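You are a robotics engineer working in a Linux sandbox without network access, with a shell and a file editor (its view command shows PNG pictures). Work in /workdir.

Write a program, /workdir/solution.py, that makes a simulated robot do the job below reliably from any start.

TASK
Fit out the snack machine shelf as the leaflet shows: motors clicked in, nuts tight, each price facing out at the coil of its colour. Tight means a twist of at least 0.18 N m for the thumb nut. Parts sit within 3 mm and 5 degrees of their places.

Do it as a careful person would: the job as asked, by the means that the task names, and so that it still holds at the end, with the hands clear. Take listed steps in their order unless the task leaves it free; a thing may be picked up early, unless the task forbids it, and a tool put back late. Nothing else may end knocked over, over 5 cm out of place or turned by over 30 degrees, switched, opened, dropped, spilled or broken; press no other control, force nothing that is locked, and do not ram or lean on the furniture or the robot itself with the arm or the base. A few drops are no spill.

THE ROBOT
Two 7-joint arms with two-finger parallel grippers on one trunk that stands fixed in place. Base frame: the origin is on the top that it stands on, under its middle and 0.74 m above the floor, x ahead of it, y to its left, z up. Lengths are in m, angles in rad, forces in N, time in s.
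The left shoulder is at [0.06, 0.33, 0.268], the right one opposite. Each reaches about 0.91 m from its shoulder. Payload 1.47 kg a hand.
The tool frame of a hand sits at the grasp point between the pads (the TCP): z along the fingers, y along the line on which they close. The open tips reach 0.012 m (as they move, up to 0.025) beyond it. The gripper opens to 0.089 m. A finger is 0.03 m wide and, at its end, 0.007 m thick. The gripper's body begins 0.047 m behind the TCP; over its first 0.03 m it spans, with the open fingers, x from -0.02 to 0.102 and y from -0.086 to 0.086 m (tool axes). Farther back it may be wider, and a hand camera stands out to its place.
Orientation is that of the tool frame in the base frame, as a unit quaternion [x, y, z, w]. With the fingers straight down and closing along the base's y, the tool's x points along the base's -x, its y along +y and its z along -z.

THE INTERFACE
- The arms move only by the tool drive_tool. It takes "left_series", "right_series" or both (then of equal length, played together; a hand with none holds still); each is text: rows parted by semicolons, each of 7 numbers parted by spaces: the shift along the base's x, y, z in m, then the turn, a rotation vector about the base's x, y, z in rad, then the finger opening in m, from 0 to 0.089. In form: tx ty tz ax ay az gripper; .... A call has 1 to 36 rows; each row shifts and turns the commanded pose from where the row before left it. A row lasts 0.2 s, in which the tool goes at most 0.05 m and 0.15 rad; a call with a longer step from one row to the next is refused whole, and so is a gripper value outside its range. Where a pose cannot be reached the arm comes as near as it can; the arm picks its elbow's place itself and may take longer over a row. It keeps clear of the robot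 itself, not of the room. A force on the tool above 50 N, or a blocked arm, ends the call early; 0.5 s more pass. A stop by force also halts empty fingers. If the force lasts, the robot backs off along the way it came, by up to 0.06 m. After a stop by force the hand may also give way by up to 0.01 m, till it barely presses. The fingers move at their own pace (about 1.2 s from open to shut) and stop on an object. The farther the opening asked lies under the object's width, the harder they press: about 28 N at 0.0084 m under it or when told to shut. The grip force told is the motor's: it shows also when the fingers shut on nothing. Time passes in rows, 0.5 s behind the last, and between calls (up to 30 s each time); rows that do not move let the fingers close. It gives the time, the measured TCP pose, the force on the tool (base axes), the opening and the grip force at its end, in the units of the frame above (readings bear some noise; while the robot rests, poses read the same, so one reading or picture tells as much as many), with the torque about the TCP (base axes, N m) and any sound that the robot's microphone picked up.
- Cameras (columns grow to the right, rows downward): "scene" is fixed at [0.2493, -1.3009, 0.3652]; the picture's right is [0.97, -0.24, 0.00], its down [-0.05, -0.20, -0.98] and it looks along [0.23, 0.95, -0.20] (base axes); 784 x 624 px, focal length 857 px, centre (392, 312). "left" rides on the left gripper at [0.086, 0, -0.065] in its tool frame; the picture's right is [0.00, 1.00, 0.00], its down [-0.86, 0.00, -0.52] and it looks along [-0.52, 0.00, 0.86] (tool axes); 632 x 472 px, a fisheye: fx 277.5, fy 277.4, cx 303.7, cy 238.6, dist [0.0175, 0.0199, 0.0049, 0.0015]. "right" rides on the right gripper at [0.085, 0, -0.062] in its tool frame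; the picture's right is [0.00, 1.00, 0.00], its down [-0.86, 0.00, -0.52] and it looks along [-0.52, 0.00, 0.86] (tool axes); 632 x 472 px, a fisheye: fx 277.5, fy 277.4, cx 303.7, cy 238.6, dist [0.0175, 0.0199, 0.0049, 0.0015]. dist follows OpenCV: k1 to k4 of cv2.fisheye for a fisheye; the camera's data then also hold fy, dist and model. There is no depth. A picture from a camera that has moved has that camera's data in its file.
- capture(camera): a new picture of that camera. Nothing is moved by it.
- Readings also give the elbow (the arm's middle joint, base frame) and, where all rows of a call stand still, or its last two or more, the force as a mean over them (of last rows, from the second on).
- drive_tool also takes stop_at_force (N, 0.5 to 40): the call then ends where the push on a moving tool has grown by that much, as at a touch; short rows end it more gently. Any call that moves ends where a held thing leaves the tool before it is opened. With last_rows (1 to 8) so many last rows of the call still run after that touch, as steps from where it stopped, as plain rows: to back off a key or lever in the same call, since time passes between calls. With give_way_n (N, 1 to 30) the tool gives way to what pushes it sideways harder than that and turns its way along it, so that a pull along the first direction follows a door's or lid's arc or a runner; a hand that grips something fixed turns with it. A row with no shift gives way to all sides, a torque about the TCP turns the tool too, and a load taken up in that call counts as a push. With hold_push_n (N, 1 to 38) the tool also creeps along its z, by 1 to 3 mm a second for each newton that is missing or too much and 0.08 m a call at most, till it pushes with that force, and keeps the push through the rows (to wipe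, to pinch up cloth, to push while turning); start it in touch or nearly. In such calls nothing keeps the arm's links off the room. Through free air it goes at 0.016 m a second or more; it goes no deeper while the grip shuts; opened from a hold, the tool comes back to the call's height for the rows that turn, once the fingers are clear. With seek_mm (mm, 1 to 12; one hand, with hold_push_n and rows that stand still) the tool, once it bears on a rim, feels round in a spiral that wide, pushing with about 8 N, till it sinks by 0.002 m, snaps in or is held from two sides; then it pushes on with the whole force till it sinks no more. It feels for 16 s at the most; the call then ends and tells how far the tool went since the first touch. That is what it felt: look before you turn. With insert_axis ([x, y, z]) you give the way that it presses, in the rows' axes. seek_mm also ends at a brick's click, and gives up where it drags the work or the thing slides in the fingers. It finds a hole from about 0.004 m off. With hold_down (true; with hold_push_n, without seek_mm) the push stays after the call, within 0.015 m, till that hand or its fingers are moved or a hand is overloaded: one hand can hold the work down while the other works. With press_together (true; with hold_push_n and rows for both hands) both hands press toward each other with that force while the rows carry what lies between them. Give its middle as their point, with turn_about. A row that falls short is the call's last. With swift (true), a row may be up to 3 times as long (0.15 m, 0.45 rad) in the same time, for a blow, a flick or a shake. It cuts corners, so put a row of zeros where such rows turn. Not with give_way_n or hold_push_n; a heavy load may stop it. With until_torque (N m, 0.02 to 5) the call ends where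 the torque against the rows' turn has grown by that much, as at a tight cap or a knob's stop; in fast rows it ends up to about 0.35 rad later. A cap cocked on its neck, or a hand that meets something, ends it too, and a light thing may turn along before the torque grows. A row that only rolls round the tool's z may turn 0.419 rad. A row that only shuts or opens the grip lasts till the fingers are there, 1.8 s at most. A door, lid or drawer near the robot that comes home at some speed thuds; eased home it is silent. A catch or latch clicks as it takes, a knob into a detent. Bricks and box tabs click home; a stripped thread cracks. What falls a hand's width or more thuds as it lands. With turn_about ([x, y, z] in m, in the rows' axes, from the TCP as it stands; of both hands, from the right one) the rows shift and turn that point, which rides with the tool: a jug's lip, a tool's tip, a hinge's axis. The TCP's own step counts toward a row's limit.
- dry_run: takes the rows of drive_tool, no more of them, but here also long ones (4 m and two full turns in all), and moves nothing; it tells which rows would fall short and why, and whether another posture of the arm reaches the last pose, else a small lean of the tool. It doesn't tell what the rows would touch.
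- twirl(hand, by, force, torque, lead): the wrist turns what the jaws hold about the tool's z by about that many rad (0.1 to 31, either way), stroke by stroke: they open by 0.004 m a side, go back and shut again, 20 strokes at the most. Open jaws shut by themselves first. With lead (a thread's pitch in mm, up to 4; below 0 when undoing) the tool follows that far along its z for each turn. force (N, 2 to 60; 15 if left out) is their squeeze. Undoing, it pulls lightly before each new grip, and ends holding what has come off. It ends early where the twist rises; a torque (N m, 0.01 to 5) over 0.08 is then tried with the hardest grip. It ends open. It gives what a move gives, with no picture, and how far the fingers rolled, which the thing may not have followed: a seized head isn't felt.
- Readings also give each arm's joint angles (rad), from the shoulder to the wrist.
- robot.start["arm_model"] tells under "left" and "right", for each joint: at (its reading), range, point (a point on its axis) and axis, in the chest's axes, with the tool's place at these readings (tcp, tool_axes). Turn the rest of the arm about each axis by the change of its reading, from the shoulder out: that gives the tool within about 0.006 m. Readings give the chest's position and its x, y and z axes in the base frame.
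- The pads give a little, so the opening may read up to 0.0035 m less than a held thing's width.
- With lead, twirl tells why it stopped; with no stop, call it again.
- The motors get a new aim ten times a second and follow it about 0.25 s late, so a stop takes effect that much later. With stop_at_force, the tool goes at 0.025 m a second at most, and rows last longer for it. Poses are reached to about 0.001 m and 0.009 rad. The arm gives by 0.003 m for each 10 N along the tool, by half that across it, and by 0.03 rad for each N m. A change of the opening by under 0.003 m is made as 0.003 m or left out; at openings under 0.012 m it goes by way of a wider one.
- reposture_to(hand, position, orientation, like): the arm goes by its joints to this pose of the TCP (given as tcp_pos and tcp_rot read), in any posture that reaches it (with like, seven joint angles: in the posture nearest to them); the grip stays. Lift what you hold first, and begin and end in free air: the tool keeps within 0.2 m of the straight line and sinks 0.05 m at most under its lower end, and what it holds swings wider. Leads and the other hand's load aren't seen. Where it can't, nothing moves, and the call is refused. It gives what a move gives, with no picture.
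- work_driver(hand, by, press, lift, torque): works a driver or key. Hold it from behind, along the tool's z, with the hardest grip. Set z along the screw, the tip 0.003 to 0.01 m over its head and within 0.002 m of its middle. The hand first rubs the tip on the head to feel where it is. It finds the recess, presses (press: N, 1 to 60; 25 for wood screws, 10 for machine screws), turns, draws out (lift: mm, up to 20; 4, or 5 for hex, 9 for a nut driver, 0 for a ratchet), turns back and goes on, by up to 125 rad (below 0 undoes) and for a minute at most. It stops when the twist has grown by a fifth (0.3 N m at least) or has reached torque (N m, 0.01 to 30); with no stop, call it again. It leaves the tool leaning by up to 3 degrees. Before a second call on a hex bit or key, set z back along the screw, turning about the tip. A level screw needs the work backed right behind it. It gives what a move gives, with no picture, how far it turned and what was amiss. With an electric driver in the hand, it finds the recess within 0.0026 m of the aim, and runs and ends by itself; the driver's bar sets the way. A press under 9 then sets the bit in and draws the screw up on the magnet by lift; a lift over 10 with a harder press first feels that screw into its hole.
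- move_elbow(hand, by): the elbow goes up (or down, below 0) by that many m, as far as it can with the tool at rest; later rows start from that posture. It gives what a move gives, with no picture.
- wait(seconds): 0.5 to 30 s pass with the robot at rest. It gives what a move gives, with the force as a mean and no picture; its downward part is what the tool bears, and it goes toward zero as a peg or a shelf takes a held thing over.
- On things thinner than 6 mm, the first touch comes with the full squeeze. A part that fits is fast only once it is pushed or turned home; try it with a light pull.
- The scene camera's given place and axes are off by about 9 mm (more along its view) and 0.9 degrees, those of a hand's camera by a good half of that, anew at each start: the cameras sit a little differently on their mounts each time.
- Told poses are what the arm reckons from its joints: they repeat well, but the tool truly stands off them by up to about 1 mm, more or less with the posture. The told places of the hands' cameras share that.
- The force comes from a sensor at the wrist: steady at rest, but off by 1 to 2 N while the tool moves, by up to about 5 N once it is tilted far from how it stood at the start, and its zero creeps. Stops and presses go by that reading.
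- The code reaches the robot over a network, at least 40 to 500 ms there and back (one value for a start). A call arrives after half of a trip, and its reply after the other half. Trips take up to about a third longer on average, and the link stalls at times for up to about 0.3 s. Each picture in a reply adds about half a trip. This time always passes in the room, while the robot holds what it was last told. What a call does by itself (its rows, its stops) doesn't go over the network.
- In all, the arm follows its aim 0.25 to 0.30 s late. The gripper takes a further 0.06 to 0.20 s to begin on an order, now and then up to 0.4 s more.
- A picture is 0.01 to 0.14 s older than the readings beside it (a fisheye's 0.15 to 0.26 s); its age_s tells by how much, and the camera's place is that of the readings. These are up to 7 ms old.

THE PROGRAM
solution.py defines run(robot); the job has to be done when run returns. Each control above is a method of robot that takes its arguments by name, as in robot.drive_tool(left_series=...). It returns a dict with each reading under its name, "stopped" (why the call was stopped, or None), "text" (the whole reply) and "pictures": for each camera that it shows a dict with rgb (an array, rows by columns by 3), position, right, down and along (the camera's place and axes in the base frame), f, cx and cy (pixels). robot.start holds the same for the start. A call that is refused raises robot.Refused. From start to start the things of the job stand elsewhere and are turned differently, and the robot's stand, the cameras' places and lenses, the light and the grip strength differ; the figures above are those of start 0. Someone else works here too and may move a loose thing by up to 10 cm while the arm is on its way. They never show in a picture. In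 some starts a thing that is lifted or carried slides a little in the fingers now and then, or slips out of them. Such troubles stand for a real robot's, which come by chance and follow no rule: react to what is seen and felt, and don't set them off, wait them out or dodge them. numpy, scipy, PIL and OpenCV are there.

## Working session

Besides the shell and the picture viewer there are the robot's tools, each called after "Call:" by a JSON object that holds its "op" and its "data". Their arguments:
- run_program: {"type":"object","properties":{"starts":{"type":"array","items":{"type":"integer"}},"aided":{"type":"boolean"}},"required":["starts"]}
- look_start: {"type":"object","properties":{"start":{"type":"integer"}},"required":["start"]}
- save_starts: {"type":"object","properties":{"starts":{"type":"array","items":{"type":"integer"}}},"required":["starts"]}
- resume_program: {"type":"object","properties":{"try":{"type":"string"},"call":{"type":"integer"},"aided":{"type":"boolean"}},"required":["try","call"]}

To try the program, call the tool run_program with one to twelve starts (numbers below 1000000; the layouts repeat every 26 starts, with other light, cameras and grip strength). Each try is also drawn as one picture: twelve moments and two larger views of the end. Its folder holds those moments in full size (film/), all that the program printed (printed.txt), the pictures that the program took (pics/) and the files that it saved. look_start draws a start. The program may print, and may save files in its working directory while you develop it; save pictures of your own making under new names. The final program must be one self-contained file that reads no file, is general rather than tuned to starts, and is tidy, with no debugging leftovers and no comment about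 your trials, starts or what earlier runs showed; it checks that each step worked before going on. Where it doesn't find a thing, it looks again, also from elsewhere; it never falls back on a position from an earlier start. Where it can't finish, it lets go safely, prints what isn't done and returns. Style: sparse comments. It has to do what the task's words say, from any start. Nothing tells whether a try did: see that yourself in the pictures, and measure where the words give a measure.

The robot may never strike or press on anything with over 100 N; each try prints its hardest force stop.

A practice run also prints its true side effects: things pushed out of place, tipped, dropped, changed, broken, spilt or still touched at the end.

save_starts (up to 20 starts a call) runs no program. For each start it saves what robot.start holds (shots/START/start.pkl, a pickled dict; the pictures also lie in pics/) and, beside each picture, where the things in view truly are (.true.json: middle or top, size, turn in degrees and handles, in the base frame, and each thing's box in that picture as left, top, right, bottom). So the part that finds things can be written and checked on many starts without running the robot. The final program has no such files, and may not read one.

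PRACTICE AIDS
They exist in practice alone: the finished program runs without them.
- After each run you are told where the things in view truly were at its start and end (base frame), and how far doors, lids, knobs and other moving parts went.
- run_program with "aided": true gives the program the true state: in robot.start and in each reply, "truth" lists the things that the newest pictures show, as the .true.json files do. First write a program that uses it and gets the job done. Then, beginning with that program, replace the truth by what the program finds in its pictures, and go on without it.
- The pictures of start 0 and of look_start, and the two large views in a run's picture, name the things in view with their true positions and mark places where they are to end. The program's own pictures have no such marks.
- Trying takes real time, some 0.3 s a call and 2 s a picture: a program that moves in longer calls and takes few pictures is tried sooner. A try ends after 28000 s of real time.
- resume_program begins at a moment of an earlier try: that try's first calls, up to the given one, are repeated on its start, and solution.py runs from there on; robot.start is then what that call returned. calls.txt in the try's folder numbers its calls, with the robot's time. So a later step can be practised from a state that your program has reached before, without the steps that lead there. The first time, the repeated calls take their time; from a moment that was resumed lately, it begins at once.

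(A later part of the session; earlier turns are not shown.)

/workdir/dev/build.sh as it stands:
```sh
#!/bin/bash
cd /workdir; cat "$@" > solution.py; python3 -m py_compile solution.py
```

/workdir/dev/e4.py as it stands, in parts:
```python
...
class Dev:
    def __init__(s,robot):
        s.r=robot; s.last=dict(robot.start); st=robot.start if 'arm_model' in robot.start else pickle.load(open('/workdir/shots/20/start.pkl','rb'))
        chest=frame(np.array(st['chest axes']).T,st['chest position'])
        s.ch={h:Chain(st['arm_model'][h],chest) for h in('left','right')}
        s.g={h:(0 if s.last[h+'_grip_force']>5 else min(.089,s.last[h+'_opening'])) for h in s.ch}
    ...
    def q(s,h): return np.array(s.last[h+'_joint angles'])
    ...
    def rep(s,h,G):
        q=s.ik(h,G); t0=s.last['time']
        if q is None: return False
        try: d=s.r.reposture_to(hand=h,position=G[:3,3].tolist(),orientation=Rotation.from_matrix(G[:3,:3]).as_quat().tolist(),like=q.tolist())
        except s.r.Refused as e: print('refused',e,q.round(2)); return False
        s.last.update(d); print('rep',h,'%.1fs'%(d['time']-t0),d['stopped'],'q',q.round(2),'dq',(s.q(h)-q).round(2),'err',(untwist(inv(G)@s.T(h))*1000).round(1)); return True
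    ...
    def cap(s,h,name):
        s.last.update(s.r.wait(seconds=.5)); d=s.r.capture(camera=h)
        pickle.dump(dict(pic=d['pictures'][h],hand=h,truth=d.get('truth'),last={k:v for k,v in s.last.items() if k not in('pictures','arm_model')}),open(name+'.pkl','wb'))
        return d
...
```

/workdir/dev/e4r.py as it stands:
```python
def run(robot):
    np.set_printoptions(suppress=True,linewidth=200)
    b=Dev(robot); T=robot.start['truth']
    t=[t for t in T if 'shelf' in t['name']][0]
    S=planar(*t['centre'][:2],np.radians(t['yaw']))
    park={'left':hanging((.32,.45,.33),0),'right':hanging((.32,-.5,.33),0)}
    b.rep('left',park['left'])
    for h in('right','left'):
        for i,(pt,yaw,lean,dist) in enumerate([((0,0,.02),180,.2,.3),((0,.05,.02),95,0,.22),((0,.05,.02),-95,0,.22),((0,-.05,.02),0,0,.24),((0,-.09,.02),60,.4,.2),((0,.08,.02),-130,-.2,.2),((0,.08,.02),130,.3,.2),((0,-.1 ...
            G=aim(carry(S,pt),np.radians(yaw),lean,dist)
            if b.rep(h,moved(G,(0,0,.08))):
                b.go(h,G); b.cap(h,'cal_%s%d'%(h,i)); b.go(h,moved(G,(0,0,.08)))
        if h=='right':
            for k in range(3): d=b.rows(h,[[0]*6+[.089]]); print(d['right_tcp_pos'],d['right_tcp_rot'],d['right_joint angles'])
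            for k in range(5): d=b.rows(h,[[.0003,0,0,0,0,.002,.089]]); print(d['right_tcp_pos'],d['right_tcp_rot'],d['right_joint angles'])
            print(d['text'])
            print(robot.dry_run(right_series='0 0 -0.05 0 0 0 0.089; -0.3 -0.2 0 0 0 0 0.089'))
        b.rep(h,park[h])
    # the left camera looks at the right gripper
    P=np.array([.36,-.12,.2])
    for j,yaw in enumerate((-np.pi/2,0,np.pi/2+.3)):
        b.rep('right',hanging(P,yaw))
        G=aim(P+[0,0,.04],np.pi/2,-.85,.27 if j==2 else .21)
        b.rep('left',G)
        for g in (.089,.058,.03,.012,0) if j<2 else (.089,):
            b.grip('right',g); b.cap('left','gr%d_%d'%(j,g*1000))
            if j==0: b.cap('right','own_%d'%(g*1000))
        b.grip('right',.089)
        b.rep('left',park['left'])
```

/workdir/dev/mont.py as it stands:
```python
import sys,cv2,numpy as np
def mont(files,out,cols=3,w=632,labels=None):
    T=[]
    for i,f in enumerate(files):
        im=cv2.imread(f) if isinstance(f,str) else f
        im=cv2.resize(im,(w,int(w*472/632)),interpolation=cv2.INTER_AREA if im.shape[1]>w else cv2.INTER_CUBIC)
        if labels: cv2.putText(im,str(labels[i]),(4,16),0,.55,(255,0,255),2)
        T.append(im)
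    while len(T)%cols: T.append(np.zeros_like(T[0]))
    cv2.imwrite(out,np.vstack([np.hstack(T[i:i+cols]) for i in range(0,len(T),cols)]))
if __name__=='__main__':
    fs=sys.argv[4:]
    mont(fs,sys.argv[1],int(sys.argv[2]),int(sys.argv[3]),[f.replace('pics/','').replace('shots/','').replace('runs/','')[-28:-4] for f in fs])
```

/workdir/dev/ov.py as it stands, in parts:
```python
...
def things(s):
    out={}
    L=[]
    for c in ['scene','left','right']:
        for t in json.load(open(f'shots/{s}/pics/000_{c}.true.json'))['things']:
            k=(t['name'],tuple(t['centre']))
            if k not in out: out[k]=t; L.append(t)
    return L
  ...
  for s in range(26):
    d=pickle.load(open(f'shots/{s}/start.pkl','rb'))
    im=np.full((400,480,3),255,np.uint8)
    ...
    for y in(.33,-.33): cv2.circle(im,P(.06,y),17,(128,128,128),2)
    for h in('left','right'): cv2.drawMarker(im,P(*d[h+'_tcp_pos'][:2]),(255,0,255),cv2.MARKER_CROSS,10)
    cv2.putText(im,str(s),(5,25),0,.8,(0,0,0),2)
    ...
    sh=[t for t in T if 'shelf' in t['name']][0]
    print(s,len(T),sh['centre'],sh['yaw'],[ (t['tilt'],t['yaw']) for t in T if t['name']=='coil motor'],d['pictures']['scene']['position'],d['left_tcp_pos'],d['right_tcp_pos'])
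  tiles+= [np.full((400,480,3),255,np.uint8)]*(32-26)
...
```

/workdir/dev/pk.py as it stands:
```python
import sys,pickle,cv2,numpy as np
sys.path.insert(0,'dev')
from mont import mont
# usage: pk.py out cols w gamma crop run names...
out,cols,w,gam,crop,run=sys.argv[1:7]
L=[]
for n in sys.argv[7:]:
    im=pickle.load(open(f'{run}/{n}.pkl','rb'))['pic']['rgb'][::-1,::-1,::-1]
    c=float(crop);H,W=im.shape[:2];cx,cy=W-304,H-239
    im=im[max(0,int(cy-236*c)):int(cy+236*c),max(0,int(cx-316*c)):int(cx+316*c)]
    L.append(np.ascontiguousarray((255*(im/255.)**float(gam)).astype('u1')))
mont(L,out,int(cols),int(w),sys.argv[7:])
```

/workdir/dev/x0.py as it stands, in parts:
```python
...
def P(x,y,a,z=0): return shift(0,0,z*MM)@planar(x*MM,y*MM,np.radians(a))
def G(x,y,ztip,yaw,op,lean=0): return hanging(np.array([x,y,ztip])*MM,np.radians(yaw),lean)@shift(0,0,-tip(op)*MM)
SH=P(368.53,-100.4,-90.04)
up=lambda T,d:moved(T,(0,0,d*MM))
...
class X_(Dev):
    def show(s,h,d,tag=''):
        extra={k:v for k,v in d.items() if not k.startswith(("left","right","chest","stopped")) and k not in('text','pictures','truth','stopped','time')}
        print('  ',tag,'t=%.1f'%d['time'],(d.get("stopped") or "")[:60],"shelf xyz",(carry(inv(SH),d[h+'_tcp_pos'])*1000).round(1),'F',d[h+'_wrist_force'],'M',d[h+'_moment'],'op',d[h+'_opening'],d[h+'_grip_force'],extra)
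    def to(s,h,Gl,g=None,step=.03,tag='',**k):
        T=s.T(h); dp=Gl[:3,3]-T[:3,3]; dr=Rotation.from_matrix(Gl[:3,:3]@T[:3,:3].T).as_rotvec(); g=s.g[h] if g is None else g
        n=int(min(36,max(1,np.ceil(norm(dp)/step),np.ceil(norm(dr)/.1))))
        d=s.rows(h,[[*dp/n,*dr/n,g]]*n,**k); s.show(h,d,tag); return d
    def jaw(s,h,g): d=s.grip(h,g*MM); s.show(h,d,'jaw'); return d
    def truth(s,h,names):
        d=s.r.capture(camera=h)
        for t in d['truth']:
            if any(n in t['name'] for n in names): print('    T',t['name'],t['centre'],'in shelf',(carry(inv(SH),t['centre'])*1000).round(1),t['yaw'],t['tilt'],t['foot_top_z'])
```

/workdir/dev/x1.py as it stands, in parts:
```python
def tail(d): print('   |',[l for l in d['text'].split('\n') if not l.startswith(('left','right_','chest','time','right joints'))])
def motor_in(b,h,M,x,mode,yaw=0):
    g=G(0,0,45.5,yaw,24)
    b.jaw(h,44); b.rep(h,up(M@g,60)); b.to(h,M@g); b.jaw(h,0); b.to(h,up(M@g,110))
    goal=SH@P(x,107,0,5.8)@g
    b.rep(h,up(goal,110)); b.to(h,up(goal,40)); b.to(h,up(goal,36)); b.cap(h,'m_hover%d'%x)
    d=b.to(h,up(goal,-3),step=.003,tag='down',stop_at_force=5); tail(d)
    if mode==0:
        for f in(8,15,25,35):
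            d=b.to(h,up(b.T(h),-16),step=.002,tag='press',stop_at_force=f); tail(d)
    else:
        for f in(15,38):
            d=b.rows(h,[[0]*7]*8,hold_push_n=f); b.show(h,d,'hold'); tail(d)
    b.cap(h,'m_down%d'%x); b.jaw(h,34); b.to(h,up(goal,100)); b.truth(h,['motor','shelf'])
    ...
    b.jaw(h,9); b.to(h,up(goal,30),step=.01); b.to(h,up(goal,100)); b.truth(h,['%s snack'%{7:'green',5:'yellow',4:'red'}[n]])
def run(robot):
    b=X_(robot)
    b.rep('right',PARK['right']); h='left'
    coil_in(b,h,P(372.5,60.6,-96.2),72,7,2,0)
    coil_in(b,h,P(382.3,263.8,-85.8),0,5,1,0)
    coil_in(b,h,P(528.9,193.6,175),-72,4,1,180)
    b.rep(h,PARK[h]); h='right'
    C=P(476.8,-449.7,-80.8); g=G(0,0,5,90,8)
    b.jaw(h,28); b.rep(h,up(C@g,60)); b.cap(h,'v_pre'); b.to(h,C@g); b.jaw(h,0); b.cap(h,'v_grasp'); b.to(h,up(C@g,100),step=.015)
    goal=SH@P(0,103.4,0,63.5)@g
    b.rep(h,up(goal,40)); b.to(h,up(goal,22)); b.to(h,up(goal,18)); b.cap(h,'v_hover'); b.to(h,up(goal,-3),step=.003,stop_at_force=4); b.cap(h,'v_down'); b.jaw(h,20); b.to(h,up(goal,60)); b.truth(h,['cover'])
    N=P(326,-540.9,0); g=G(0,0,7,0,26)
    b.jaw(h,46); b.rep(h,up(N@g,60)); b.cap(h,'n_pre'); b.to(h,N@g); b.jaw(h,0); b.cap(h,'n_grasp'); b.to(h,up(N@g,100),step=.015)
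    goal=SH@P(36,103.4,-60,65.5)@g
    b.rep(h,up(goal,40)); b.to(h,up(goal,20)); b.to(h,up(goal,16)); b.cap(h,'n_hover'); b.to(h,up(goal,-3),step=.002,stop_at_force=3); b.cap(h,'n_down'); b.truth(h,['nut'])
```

View /workdir/v/a.png

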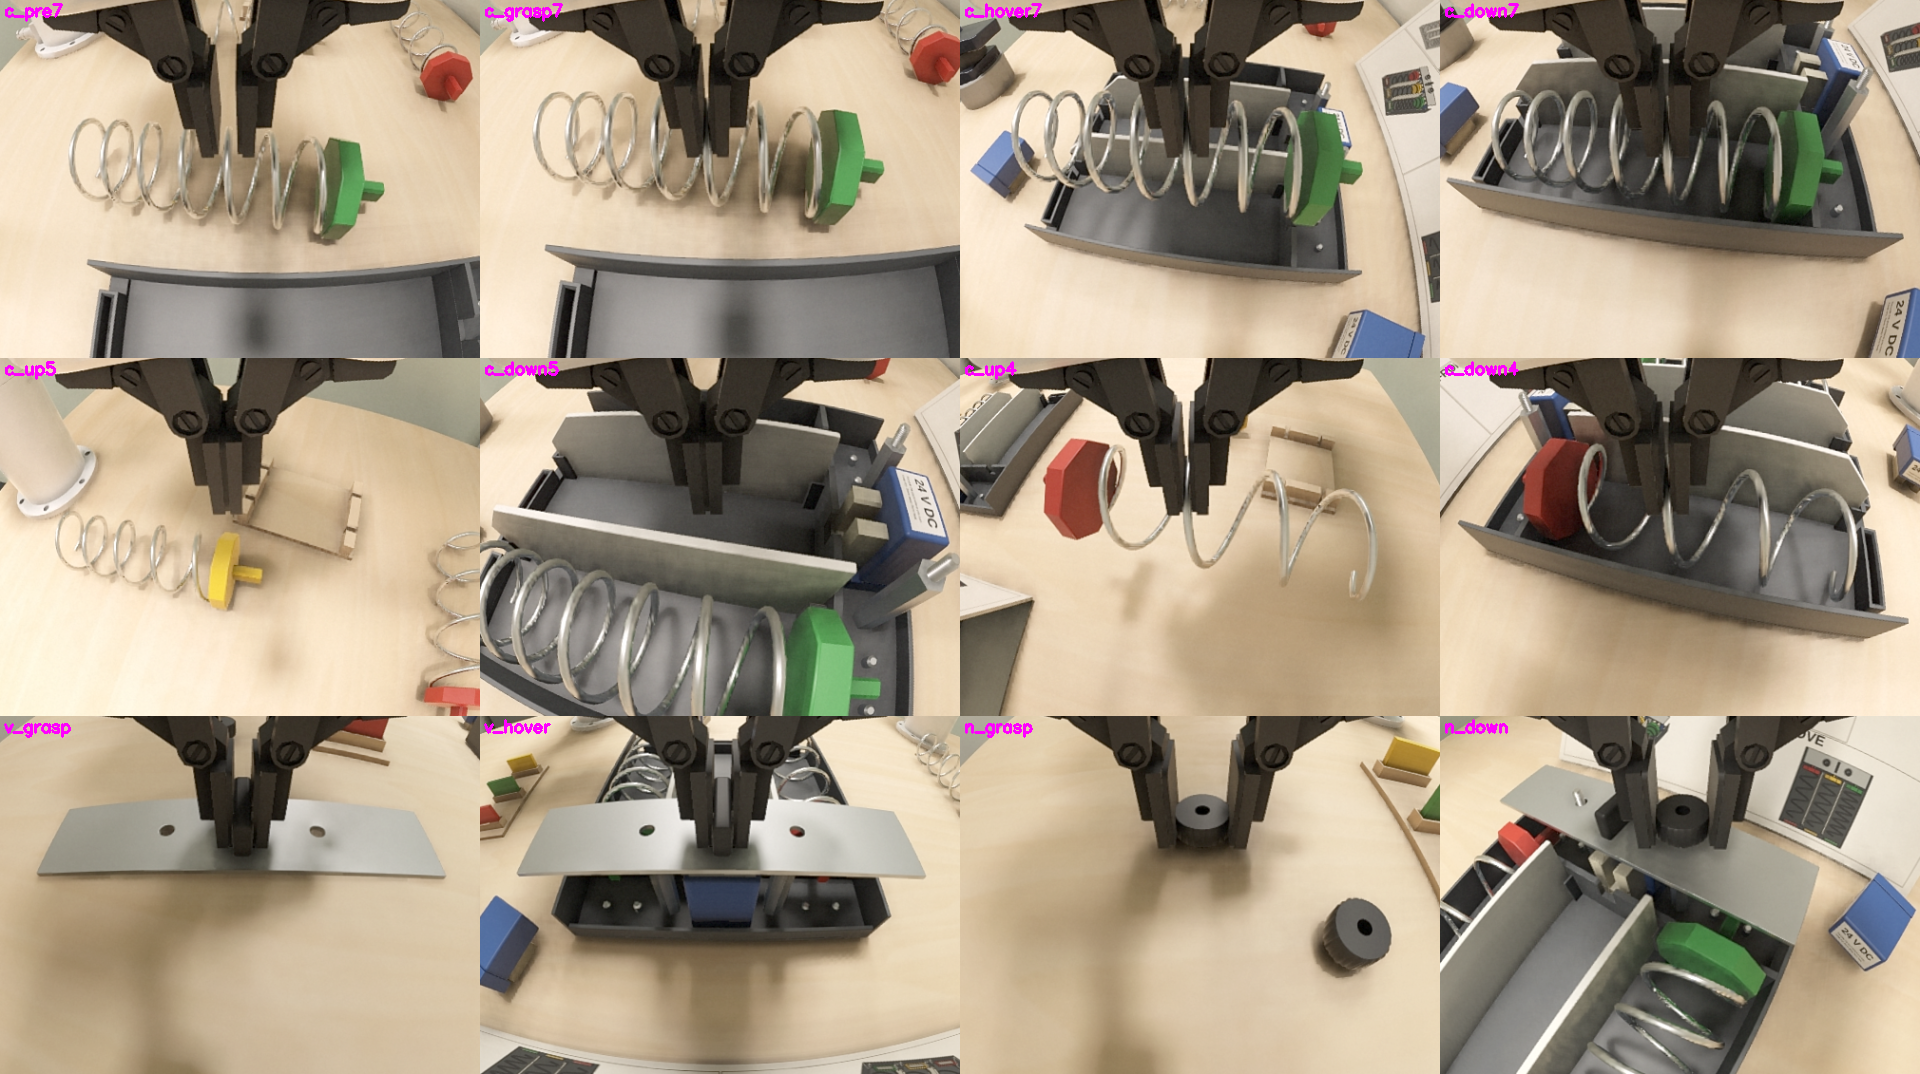

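```bash
cd /workdir; tail -1 runs/012_start20/calls.txt; python3 - <<'E'
s=open('dev/x1.py').read().split('def motor_in')[0]
s+='''
def run(robot):
    b=X_(robot); h='right'
    for by in(6.3,31,31):
        d=robot.twirl(hand=h,by=by,force=20,torque=.25,lead=1.0); b.last.update(d); b.show(h,d,'twirl'); tail(d); print(b.q(h)); b.truth(h,['nut','shelf'])
    b.cap(h,'n_tight'); b.g[h]=b.last[h+'_opening']
    b.to(h,up(b.T(h),50))
    for (x,y),lane in(((309.3,-386.6),72),((254.5,-387.6),0)):
        T=P(x,y,-88.9,5); g=G(0,0,19,0,5)
        b.jaw(h,24); b.rep(h,up(T@g,60)); b.cap(h,'t_pre'); b.to(h,T@g); b.jaw(h,0); b.cap(h,'t_grasp'); b.to(h,up(T@g,70),step=.015)
        goal=SH@P(lane,-118.9,0,9)@g
        b.rep(h,up(goal,70)); b.to(h,up(goal,20)); b.to(h,up(goal,16)); b.cap(h,'t_hover'); b.to(h,up(goal,-3),step=.003,stop_at_force=5); b.cap(h,'t_down'); b.jaw(h,12); b.to(h,up(goal,60)); b.truth(h,['tag'])
'''
open('dev/x2.py','w').write(s)
E
bash dev/build.sh src/a_math.py src/c_kin.py dev/e4.py dev/x0.py dev/x2.py
```

```text
182 265.5 s capture
```

Call:
{"op": "resume_program", "data": {"try": "012_start20", "call": 182, "aided": true}}

```text
start 20: the program ran to its end; ended at 492 s after 49 calls; force stops 0; side effects: none; picture: runs/013_start20/film.png
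truly, at the start (base frame, m): snack machine shelf middle [0.37, -0.1, 0.039], turned -90.0 degrees; lane divider middle [0.375, 0.38, 0.036], turned -96.0 degrees; lane divider middle [0.37, 0.337, 0.036], turned -96.0 degrees; red snack coil middle [0.535, 0.263, 0.028], turned 175.0 degrees; red price tag middle [0.365, -0.385, 0.021], turned -89.0 degrees; yellow snack coil middle [0.313, 0.259, 0.028], turned -86.0 degrees; yellow price tag middle [0.255, -0.387, 0.021], turned -89.0 degrees; green snack coil middle [0.304, 0.069, 0.028], turned -96.0 degrees; green price tag middle [0.31, -0.386, 0.021], turned -89.0 degrees; motor cover middle [0.477, -0.449, 0.011], turned -81.0 degrees; coil motor middle [0.171, -0.149, 0.02], turned 164.0 degrees; coil motor middle [0.258, -0.293, 0.029], turned -83.0 degrees; coil motor middle [0.516, -0.264, 0.02], turned -113.0 degrees; thumb nut middle [0.326, -0.54, 0.008], turned 70.0 degrees; thumb nut middle [0.382, -0.484, 0.008], turned 155.0 degrees; leaflet middle [0.674, -0.1, 0.133], turned -90.0 degrees
truly, at the end (base frame, m): snack machine shelf middle [0.37, -0.1, 0.039], turned -90.0 degrees; lane divider middle [0.351, -0.064, 0.034], turned -90.0 degrees; lane divider middle [0.351, -0.136, 0.034], turned -90.0 degrees; red snack coil middle [0.366, -0.026, 0.034], turned -91.0 degrees; red price tag middle [0.364, -0.385, 0.021], turned -89.0 degrees; yellow snack coil middle [0.253, 0.256, 0.028], turned -86.0 degrees; yellow price tag middle [0.25, -0.099, 0.026], turned -90.0 degrees; green snack coil middle [0.365, -0.172, 0.034], turned -91.0 degrees; green price tag middle [0.25, -0.172, 0.026], turned -90.0 degrees; motor cover middle [0.471, -0.099, 0.075], turned -90.0 degrees; coil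 motor middle [0.171, -0.149, 0.02], turned 164.0 degrees; coil motor middle [0.468, -0.1, 0.035], turned -90.0 degrees; coil motor middle [0.516, -0.264, 0.02], turned -113.0 degrees; thumb nut middle [0.472, -0.136, 0.075], turned -97.0 degrees; price tag holder middle [0.309, -0.386, 0.008], turned -89.0 degrees; divider rack middle [0.373, 0.358, 0.011], turned -96.0 degrees
8, -0.3, 0.8] M [0.06, -0.12, 0.0] op 0.0048 26.8 {}
    t=461.8 stopped in row 5 (right hand): the force on the tool changed shelf xyz [  72.1 -118.7   59.4] F [-0.6, -0.6, 1.0] M [0.09, -0.11, 0.0] op 0.0048 26.1 {}
   jaw t=465.2  shelf xyz [  71.3 -118.8   59.5] F [-0.6, -0.5, 1.0] M [0.09, -0.11, 0.0] op 0.012 0.0 {}
    t=466.4  shelf xyz [  72.9 -119.7  112.1] F [-0.4, -0.4, 1.1] M [0.07, -0.07, 0.0] op 0.012 0.1 {}
    T red price tag [0.364, -0.385, 0.021] in shelf [284.6  -4.3  21. ] -89.0 0 [0.005, 0.037]
    T yellow price tag [0.254, -0.387, 0.021] in shelf [ 286.7 -114.3   21. ] -89.0 0 [0.005, 0.037]
    T green price tag [0.25, -0.172, 0.026] in shelf [  71.7 -118.5   26. ] -90.0 0 [0.01, 0.042]
    T price tag holder [0.309, -0.386, 0.008] in shelf [285.6 -59.3   8. ] -89.0 0 [0.0, 0.015]
   jaw t=468.2  shelf xyz [  72.9 -119.6  112. ] F [-0.5, -0.5, 1.0] M [0.08, -0.09, 0.01] op 0.0241 0.1 {}
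rep right 2.1s None q [-0.29 -0.9   0.    3.09 -0.    0.95  1.26] dq [-0. -0. -0.  0.  0. -0. -0.] err [ 0.6  0.2 -0.   4.3 -1.4  2.2]
    t=473.4  shelf xyz [ 287.2 -114.1   48.3] F [-0.6, -0.3, 1.1] M [0.06, -0.1, 0.0] op 0.0241 0.0 {}
   jaw t=475.1  shelf xyz [ 287.2 -114.2   48.1] F [-0.9, -0.3, 1.1] M [0.05, -0.14, 0.01] op 0.0048 26.2 {}
    t=478.5  shelf xyz [ 287.  -113.   119.2] F [-0.5, -0.4, 1.0] M [0.06, -0.09, 0.0] op 0.0048 26.8 {}
rep right 2.6s None q [ 0.88 -0.43  0.    2.79 -0.    0.79  2.45] dq [-0.04 -0.    0.04 -0.    0.02  0.   -0.02] err [-0.1 -0.1 -0.6  2.8 -0.   2.1]
    t=482.3  shelf xyz [   1.  -119.5   71.6] F [-0.7, -0.2, 1.3] M [0.05, -0.11, 0.0] op 0.0048 26.7 {}
    t=483.3  shelf xyz [  -0.9 -118.    68.2] F [-0.8, -0.7, 1.3] M [0.11, -0.13, 0.0] op 0.0048 26.3 {}
    t=487.4 stopped in row 7 (right hand): the force on the tool changed shelf xyz [  -0.1 -118.4   53. ] F [-1.0, -0.5, 1.5] M [0.09, -0.13, 0.01] op 0.0048 26.2 {}
   jaw t=490.2  shelf xyz [  -0.1 -118.3   52.9] F [-0.9, -0.6, 1.1] M [0.1, -0.15, 0.0] op 0.012 0.1 {}
    t=491.4  shelf xyz [  -0.  -119.6  111.9] F [-0.4, -0.3, 1.3] M [0.06, -0.09, -0.01] op 0.012 0.0 {}
    T red price tag [0.364, -0.385, 0.021] in shelf [284.6  -4.3  21. ] -89.0 0 [0.005, 0.037]
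    T yellow price tag [0.25, -0.099, 0.026] in shelf [  -1.3 -118.5   26. ] -90.0 0 [0.01, 0.042]
    T green price tag [0.25, -0.172, 0.026] in shelf [  71.7 -118.5   26. ] -90.0 0 [0.01, 0.042]
    T price tag holder [0.309, -0.386, 0.008] in shelf [285.6 -59.3   8. ] -89.0 0 [0.0, 0.015]
```

```bash
cd /workdir; cut -c1-600 runs/013_start20/printed.txt | sed 's/ {}//; s/shelf xyz//; s/stopped in row//; s/ None q / /; s/dq .*//'; python3 dev/pk.py v/a.png 4 480 0.7 .8 runs/013_start20 n_tight t_grasp t_hover t_down
```

```text
   twirl t=303.6   [ 36.4 102.8 100.8] F [-0.3, 0.2, 0.5] M [-0.03, -0.07, 0.0] op 0.036 0.0 {'fingers rolled': 6.301, 'strokes': 4}
   | ['fingers rolled: 6.301', 'strokes: 4']
[ 0.4   0.14  0.04  2.27  0.01  0.73 -0.09]
    T snack machine shelf [0.37, -0.1, 0.039] in shelf [-0.4  1.5 39. ] -90.0 0 [0.0, 0.077]
    T thumb nut [0.472, -0.136, 0.08] in shelf [ 35.5 103.5  80. ] -83.0 0 [0.072, 0.088]
    T thumb nut [0.382, -0.484, 0.008] in shelf [383.6  13.7   8. ] 155.0 0 [0.0, 0.016]
   twirl t=369.9   [ 35.9 103.3  97. ] F [-0.8, -0.4, 0.6] M [0.05, -0.14, 0.0] op 0.0372 0.1 {'fingers rolled': 18.5, 'strokes': 7}
   | ['fingers rolled: 18.5', 'strokes: 7']
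[ 0.47  0.14 -0.04  2.29  0.02  0.7   2.7 ]
    T snack machine shelf [0.37, -0.1, 0.039] in shelf [-0.4  1.5 39. ] -90.0 0 [0.0, 0.077]
    T thumb nut [0.472, -0.136, 0.077] in shelf [ 35.5 103.5  77. ] -63.0 0 [0.069, 0.085]
   twirl t=439.1 the twist at the wrist rose to the torque asked for  [ 36.2 103.8  95.3] F [0.1, -2.2, 0.6] M [0.07, -0.07, -0.01] op 0.0368 0.2 {'fingers rolled': 13.003, 'strokes': 7}
   | ['fingers rolled: 13.003', 'strokes: 7', 'stopped: the twist at the wrist rose to the torque asked for']
[ 0.24  0.15  0.19  2.29 -0.03  0.7   0.17]
    T snack machine shelf [0.37, -0.1, 0.039] in shelf [-0.4  1.5 39. ] -90.0 0 [0.0, 0.077]
    T thumb nut [0.472, -0.136, 0.075] in shelf [ 35.5 103.5  75. ] -97.0 0 [0.067, 0.083]
    T thumb nut [0.382, -0.484, 0.008] in shelf [383.6  13.7   8. ] 155.0 0 [0.0, 0.016]
    t=442.3   [ 35.6 103.3 145.7] F [-0.5, -0.6, 0.8] M [0.1, -0.1, 0.0] op 0.0372 0.2
   jaw t=443.6   [ 35.7 103.5 145.6] F [-0.5, -0.6, 0.9] M [0.1, -0.09, 0.0] op 0.0244 0.0
rep right 2.3s [-0.22 -0.59  0.    2.94 -0.    0.79  1.33] 
    t=448.9   [286.2 -59.2  47.4] F [-0.7, -1.0, 0.7] M [0.15, -0.13, 0.01] op 0.0244 0.1
   jaw t=450.6   [286.2 -59.5  47.3] F [-0.8, -0.7, 0.8] M [0.11, -0.14, 0.01] op 0.0048 26.6
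    t=454.0   [286.5 -58.3 118.8] F [-0.7, -0.9, 1.0] M [0.14, -0.12, -0.01] op 0.0048 26.7
rep right 2.1s [ 0.69 -0.67  0.    2.94 -0.    0.87  2.27] 
    t=457.3   [  72.4 -118.6   72. ] F [-0.8, -0.2, 1.2] M [0.04, -0.13, 0.0] op 0.0048 27.2
    t=458.3   [  72.6 -118.7   68.4] F [-0.8, -0.3, 0.8] M [0.06, -0.12, 0.0] op 0.0048 26.8
    t=461.8  5 (right hand): the force on the tool changed  [  72.1 -118.7   59.4] F [-0.6, -0.6, 1.0] M [0.09, -0.11, 0.0] op 0.0048 26.1
   jaw t=465.2   [  71.3 -118.8   59.5] F [-0.6, -0.5, 1.0] M [0.09, -0.11, 0.0] op 0.012 0.0
    t=466.4   [  72.9 -119.7  112.1] F [-0.4, -0.4, 1.1] M [0.07, -0.07, 0.0] op 0.012 0.1
    T red price tag [0.364, -0.385, 0.021] in shelf [284.6  -4.3  21. ] -89.0 0 [0.005, 0.037]
    T yellow price tag [0.254, -0.387, 0.021] in shelf [ 286.7 -114.3   21. ] -89.0 0 [0.005, 0.037]
    T green price tag [0.25, -0.172, 0.026] in shelf [  71.7 -118.5   26. ] -90.0 0 [0.01, 0.042]
    T price tag holder [0.309, -0.386, 0.008] in shelf [285.6 -59.3   8. ] -89.0 0 [0.0, 0.015]
   jaw t=468.2   [  72.9 -119.6  112. ] F [-0.5, -0.5, 1.0] M [0.08, -0.09, 0.01] op 0.0241 0.1
rep right 2.1s [-0.29 -0.9   0.    3.09 -0.    0.95  1.26] 
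    t=473.4   [ 287.2 -114.1   48.3] F [-0.6, -0.3, 1.1] M [0.06, -0.1, 0.0] op 0.0241 0.0
   jaw t=475.1   [ 287.2 -114.2   48.1] F [-0.9, -0.3, 1.1] M [0.05, -0.14, 0.01] op 0.0048 26.2
    t=478.5   [ 287.  -113.   119.2] F [-0.5, -0.4, 1.0] M [0.06, -0.09, 0.0] op 0.0048 26.8
rep right 2.6s [ 0.88 -0.43  0.    2.79 -0.    0.79  2.45] 
    t=482.3   [   1.  -119.5   71.6] F [-0.7, -0.2, 1.3] M [0.05, -0.11, 0.0] op 0.0048 26.7
    t=483.3   [  -0.9 -118.    68.2] F [-0.8, -0.7, 1.3] M [0.11, -0.13, 0.0] op 0.0048 26.3
    t=487.4  7 (right hand): the force on the tool changed  [  -0.1 -118.4   53. ] F [-1.0, -0.5, 1.5] M [0.09, -0.13, 0.01] op 0.0048 26.2
   jaw t=490.2   [  -0.1 -118.3   52.9] F [-0.9, -0.6, 1.1] M [0.1, -0.15, 0.0] op 0.012 0.1
    t=491.4   [  -0.  -119.6  111.9] F [-0.4, -0.3, 1.3] M [0.06, -0.09, -0.01] op 0.012 0.0
    T red price tag [0.364, -0.385, 0.021] in shelf [284.6  -4.3  21. ] -89.0 0 [0.005, 0.037]
    T yellow price tag [0.25, -0.099, 0.026] in shelf [  -1.3 -118.5   26. ] -90.0 0 [0.01, 0.042]
    T green price tag [0.25, -0.172, 0.026] in shelf [  71.7 -118.5   26. ] -90.0 0 [0.01, 0.042]
    T price tag holder [0.309, -0.386, 0.008] in shelf [285.6 -59.3   8. ] -89.0 0 [0.0, 0.015]
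```

View /workdir/v/a.png

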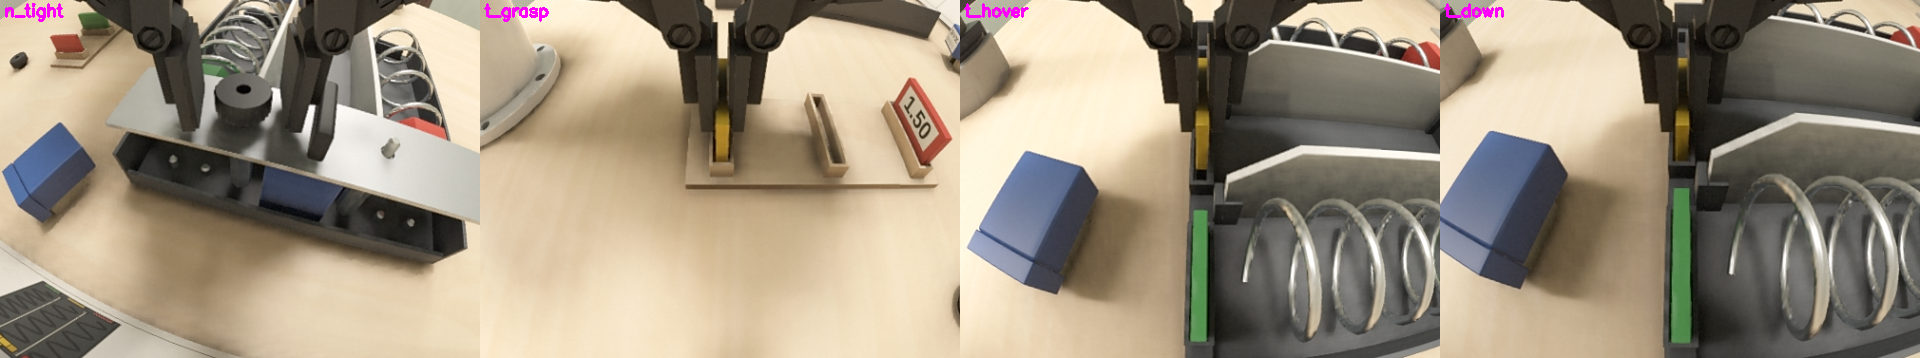

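```bash
cd /workdir; cat > dev/sc.py <<'E'
import sys; sys.path.insert(0,'dev')
from ov import *
im=np.full((760,1000,3),255,np.uint8); P=lambda x,y:(int(480-y*560),int(600-x*560))
for g in np.arange(-1,1.01,.1):
    cv2.line(im,P(g,-1),P(g,1),(235,235,235)); cv2.line(im,P(-1,g),P(1,g),(235,235,235)); cv2.putText(im,'%.1f'%g,P(g,.84),0,.4,(0,0,0)); cv2.putText(im,'%.1f'%g,P(-.26,g),0,.4,(0,0,0))
for s in range(26):
    d=pickle.load(open(f'shots/{s}/start.pkl','rb'))
    for t in things(s):
        c=np.array(t['centre'][:2]);a=np.radians(t['yaw']);sx,sy=t['size'][:2]
        R=np.array([[np.cos(a),-np.sin(a)],[np.sin(a),np.cos(a)]])
        pts=np.array([P(*(c+R@np.array([i*sx/2,j*sy/2]))) for i,j in[(-1,-1),(1,-1),(1,1),(-1,1)]])
        n=t['name'];col=(0,0,255) if 'snack coil' in n else (0,160,0) if 'tag' in n else (255,0,0) if n=='coil motor' else (0,0,0) if 'shelf' in n else (200,0,200) if 'nut' in n else (0,180,220) if 'divider' in n else (200,200,0) if 'leaf' in n else (128,128,128)
        cv2.polylines(im,[pts],True,col,1)
    for h in('left','right'): cv2.drawMarker(im,P(*d[h+'_tcp_pos'][:2]),(255,0,255) if h=='left' else (0,100,255),cv2.MARKER_CROSS,14,2)
    print(s,d['left_tcp_pos'],d['right_tcp_pos'],np.round(d['left_joint angles'],1),np.round(d['right_joint angles'],1))
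for y in(.33,-.33): cv2.circle(im,P(.06,y),36,(128,128,128),2)
cv2.imwrite('v/a.png',im)
print(d['arm_model']['right'])
E
python3 dev/sc.py; python3 dev/mont.py v/b.png 4 480 shots/{1,2,6,8,10,17,18,24}/pics/000_left.png shots/{1,2,6,8}/pics/000_right.png
```

```text
0 [0.4625, -0.0215, 0.3568] [0.2187, -0.6974, 0.2876] [ 0.6  0.2  0.2  1.4 -0.   1.5 -2.4] [-1.5 -0.3  0.3  2.1  0.1  1.3  1.9]
1 [0.462, -0.0006, 0.3036] [0.3745, -0.5195, 0.3231] [ 0.4  0.1  0.3  1.7 -0.   1.3 -2.4] [-1.  -0.4  0.4  2.1  0.2  1.4  2.4]
2 [0.3901, -0.0372, 0.3157] [0.0683, -0.7304, 0.3058] [ 0.8  0.   0.1  1.7 -0.   1.4 -2.3] [-1.5 -0.3 -0.   2.1 -0.   1.3  1.6]
3 [0.463, -0.0017, 0.3361] [0.4721, -0.4541, 0.2729] [ 0.5  0.2  0.3  1.5 -0.   1.4 -2.4] [-1.2 -0.2  0.8  2.1  0.2  1.2  2.7]
4 [0.3893, 0.0396, 0.2808] [0.4494, -0.4571, 0.2689] [ 0.8 -0.1 -0.   2.  -0.   1.2 -2.4] [-1.2 -0.3  0.8  2.2  0.2  1.2  2.6]
5 [0.4622, 0.0188, 0.2874] [0.4115, -0.4679, 0.2825] [ 0.4  0.1  0.2  1.8 -0.   1.3 -2.5] [-1.  -0.4  0.5  2.2  0.2  1.3  2.6]
6 [0.4623, -0.0261, 0.2732] [0.4375, -0.4415, 0.3621] [ 0.6  0.2  0.2  1.7 -0.   1.3 -2.4] [-0.9 -0.3  0.5  1.9  0.2  1.5  2.7]
7 [0.4625, -0.0135, 0.2776] [0.4134, -0.4312, 0.2583] [ 0.5  0.2  0.3  1.7 -0.   1.3 -2.4] [-1.1 -0.5  0.7  2.3  0.3  1.2  2.6]
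8 [0.4622, -0.0256, 0.2545] [0.0684, -0.7303, 0.3573] [ 0.5  0.2  0.2  1.7 -0.   1.2 -2.4] [-1.5 -0.3 -0.   1.9 -0.   1.5  1.6]
9 [0.389, -0.0458, 0.3044] [0.0686, -0.7302, 0.3537] [ 0.8  0.1  0.1  1.7 -0.   1.3 -2.3] [-1.4 -0.3 -0.1  2.  -0.   1.5  1.6]
10 [0.3878, -0.0548, 0.287] [0.5504, -0.3301, 0.2865] [ 0.7  0.1  0.2  1.8 -0.   1.3 -2.3] [ 1.8 -0.6 -1.5  1.8 -0.6  1.4 -2.7]
11 [0.529, 0.05, 0.3445] [0.4372, -0.4081, 0.3112] [ 0.1  0.3  0.6  1.4 -0.2  1.5 -2.5] [-1.1 -0.5  0.7  2.1  0.3  1.4  2.7]
12 [0.3905, 0.03, 0.3307] [0.6649, -0.3301, 0.2163] [ 0.5 -0.1  0.2  1.9  0.   1.4 -2.4] [-0.6  0.6  0.9  1.4 -0.5  1.3 -2.8]
13 [0.3887, 0.0453, 0.3083] [0.4371, -0.3779, 0.322] [ 0.6 -0.2  0.1  2.   0.   1.3 -2.4] [-1.  -0.5  0.7  2.1  0.3  1.4  2.7]
14 [0.4624, -0.0164, 0.3148] [0.4033, -0.4157, 0.3126] [ 0.6  0.2  0.1  1.6 -0.   1.4 -2.4] [-1.  -0.5  0.6  2.2  0.3  1.4  2.6]
15 [0.3895, -0.0368, 0.322] [0.0694, -0.7303, 0.3616] [ 0.8  0.   0.1  1.7 -0.   1.4 -2.3] [-1.4 -0.3 -0.1  1.9 -0.   1.5  1.6]
16 [0.39, 0.0377, 0.3333] [0.4584, -0.392, 0.3211] [ 0.8 -0.1 -0.1  1.9 -0.   1.4 -2.4] [-1.1 -0.4  0.8  2.   0.3  1.4  2.8]
17 [0.4601, -0.0537, 0.2328] [0.4062, -0.4957, 0.2735] [ 0.6  0.3  0.2  1.7 -0.1  1.2 -2.3] [-1.2 -0.4  0.6  2.2  0.3  1.3  2.5]
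18 [0.3903, 0.0284, 0.3322] [0.3819, -0.2606, 0.2877] [ 0.7 -0.1  0.1  1.9  0.   1.4 -2.4] [ 1.1 -0.7 -0.7  2.3 -0.4  1.4 -2.5]
19 [0.4626, 0.0107, 0.2683] [0.4327, -0.4987, 0.2994] [ 0.4  0.1  0.2  1.8 -0.   1.2 -2.4] [-1.4 -0.4  0.8  2.1  0.3  1.3  2.5]
20 [0.4612, -0.0304, 0.2714] [0.3514, -0.3014, 0.3465] [ 0.5  0.2  0.2  1.7 -0.   1.3 -2.4] [ 1.3 -1.  -0.7  2.2 -0.5  1.7 -2.4]
21 [0.4623, -0.0254, 0.3219] [0.4448, -0.4385, 0.2822] [ 0.6  0.2  0.2  1.5 -0.   1.4 -2.4] [-1.1 -0.4  0.8  2.2  0.3  1.3  2.6]
22 [0.462, -0.0282, 0.2955] [0.4071, -0.3451, 0.2555] [ 0.6  0.2  0.2  1.6 -0.   1.3 -2.4] [ 1.3 -1.  -1.   2.3 -0.8  1.6 -2.5]
23 [0.4625, -0.0181, 0.2818] [0.4191, -0.4848, 0.3003] [ 0.6  0.2  0.2  1.7 -0.   1.3 -2.4] [-1.3 -0.4  0.7  2.1  0.3  1.3  2.5]
24 [0.3888, -0.0457, 0.3109] [0.0688, -0.7301, 0.3225] [ 0.8  0.1  0.1  1.7 -0.   1.3 -2.3] [-1.5 -0.3 -0.   2.  -0.   1.4  1.6]
25 [0.4608, -0.0357, 0.2315] [0.6658, -0.3296, 0.2165] [ 0.5  0.2  0.3  1.7 -0.1  1.2 -2.4] [-0.7  0.7  1.   1.4 -0.6  1.3 -2.8]
{'at': [-0.67143, 0.67963, 0.97023, 1.41267, -0.55781, 1.3364, -2.8208], 'range': [[-3.05433, 3.05433], [-2.02458, 2.05949], [-3.05433, 3.05433], [-0.05236, 3.15905], [-3.05433, 3.05433], [-1.65806, 3.10669], [-3.05433, 3.05433]], 'point': [[0.06, -0.33, 0.0], [0.06, -0.33, 0.0], [0.2042, -0.4445, 0.2279], [0.2492, -0.425, 0.2093], [0.5929, -0.3545, 0.195], [0.5929, -0.3545, 0.195], [0.6653, -0.3302, 0.0983]], 'axis': [[0.0, 0.0, 1.0], [0.622, 0.783, 0.0], [0.4921, -0.3909, 0.7778], [-0.1509, 0.8417, 0.5185], [0.9242, 0.3063, -0.2282], [-0.3138, 0.9495, 0.0036], [0.0028, 0.0047, -1.0]], 'slides': [False, False, False, False, False, False, False], 'tcp': [0.6658, -0.3295, -0.0515], 'tool_axes': [[-1.0, 0.0017, -0.0028], [0.0016, 1.0, 0.0047], [0.0028, 0.0047, -1.0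]]}
```

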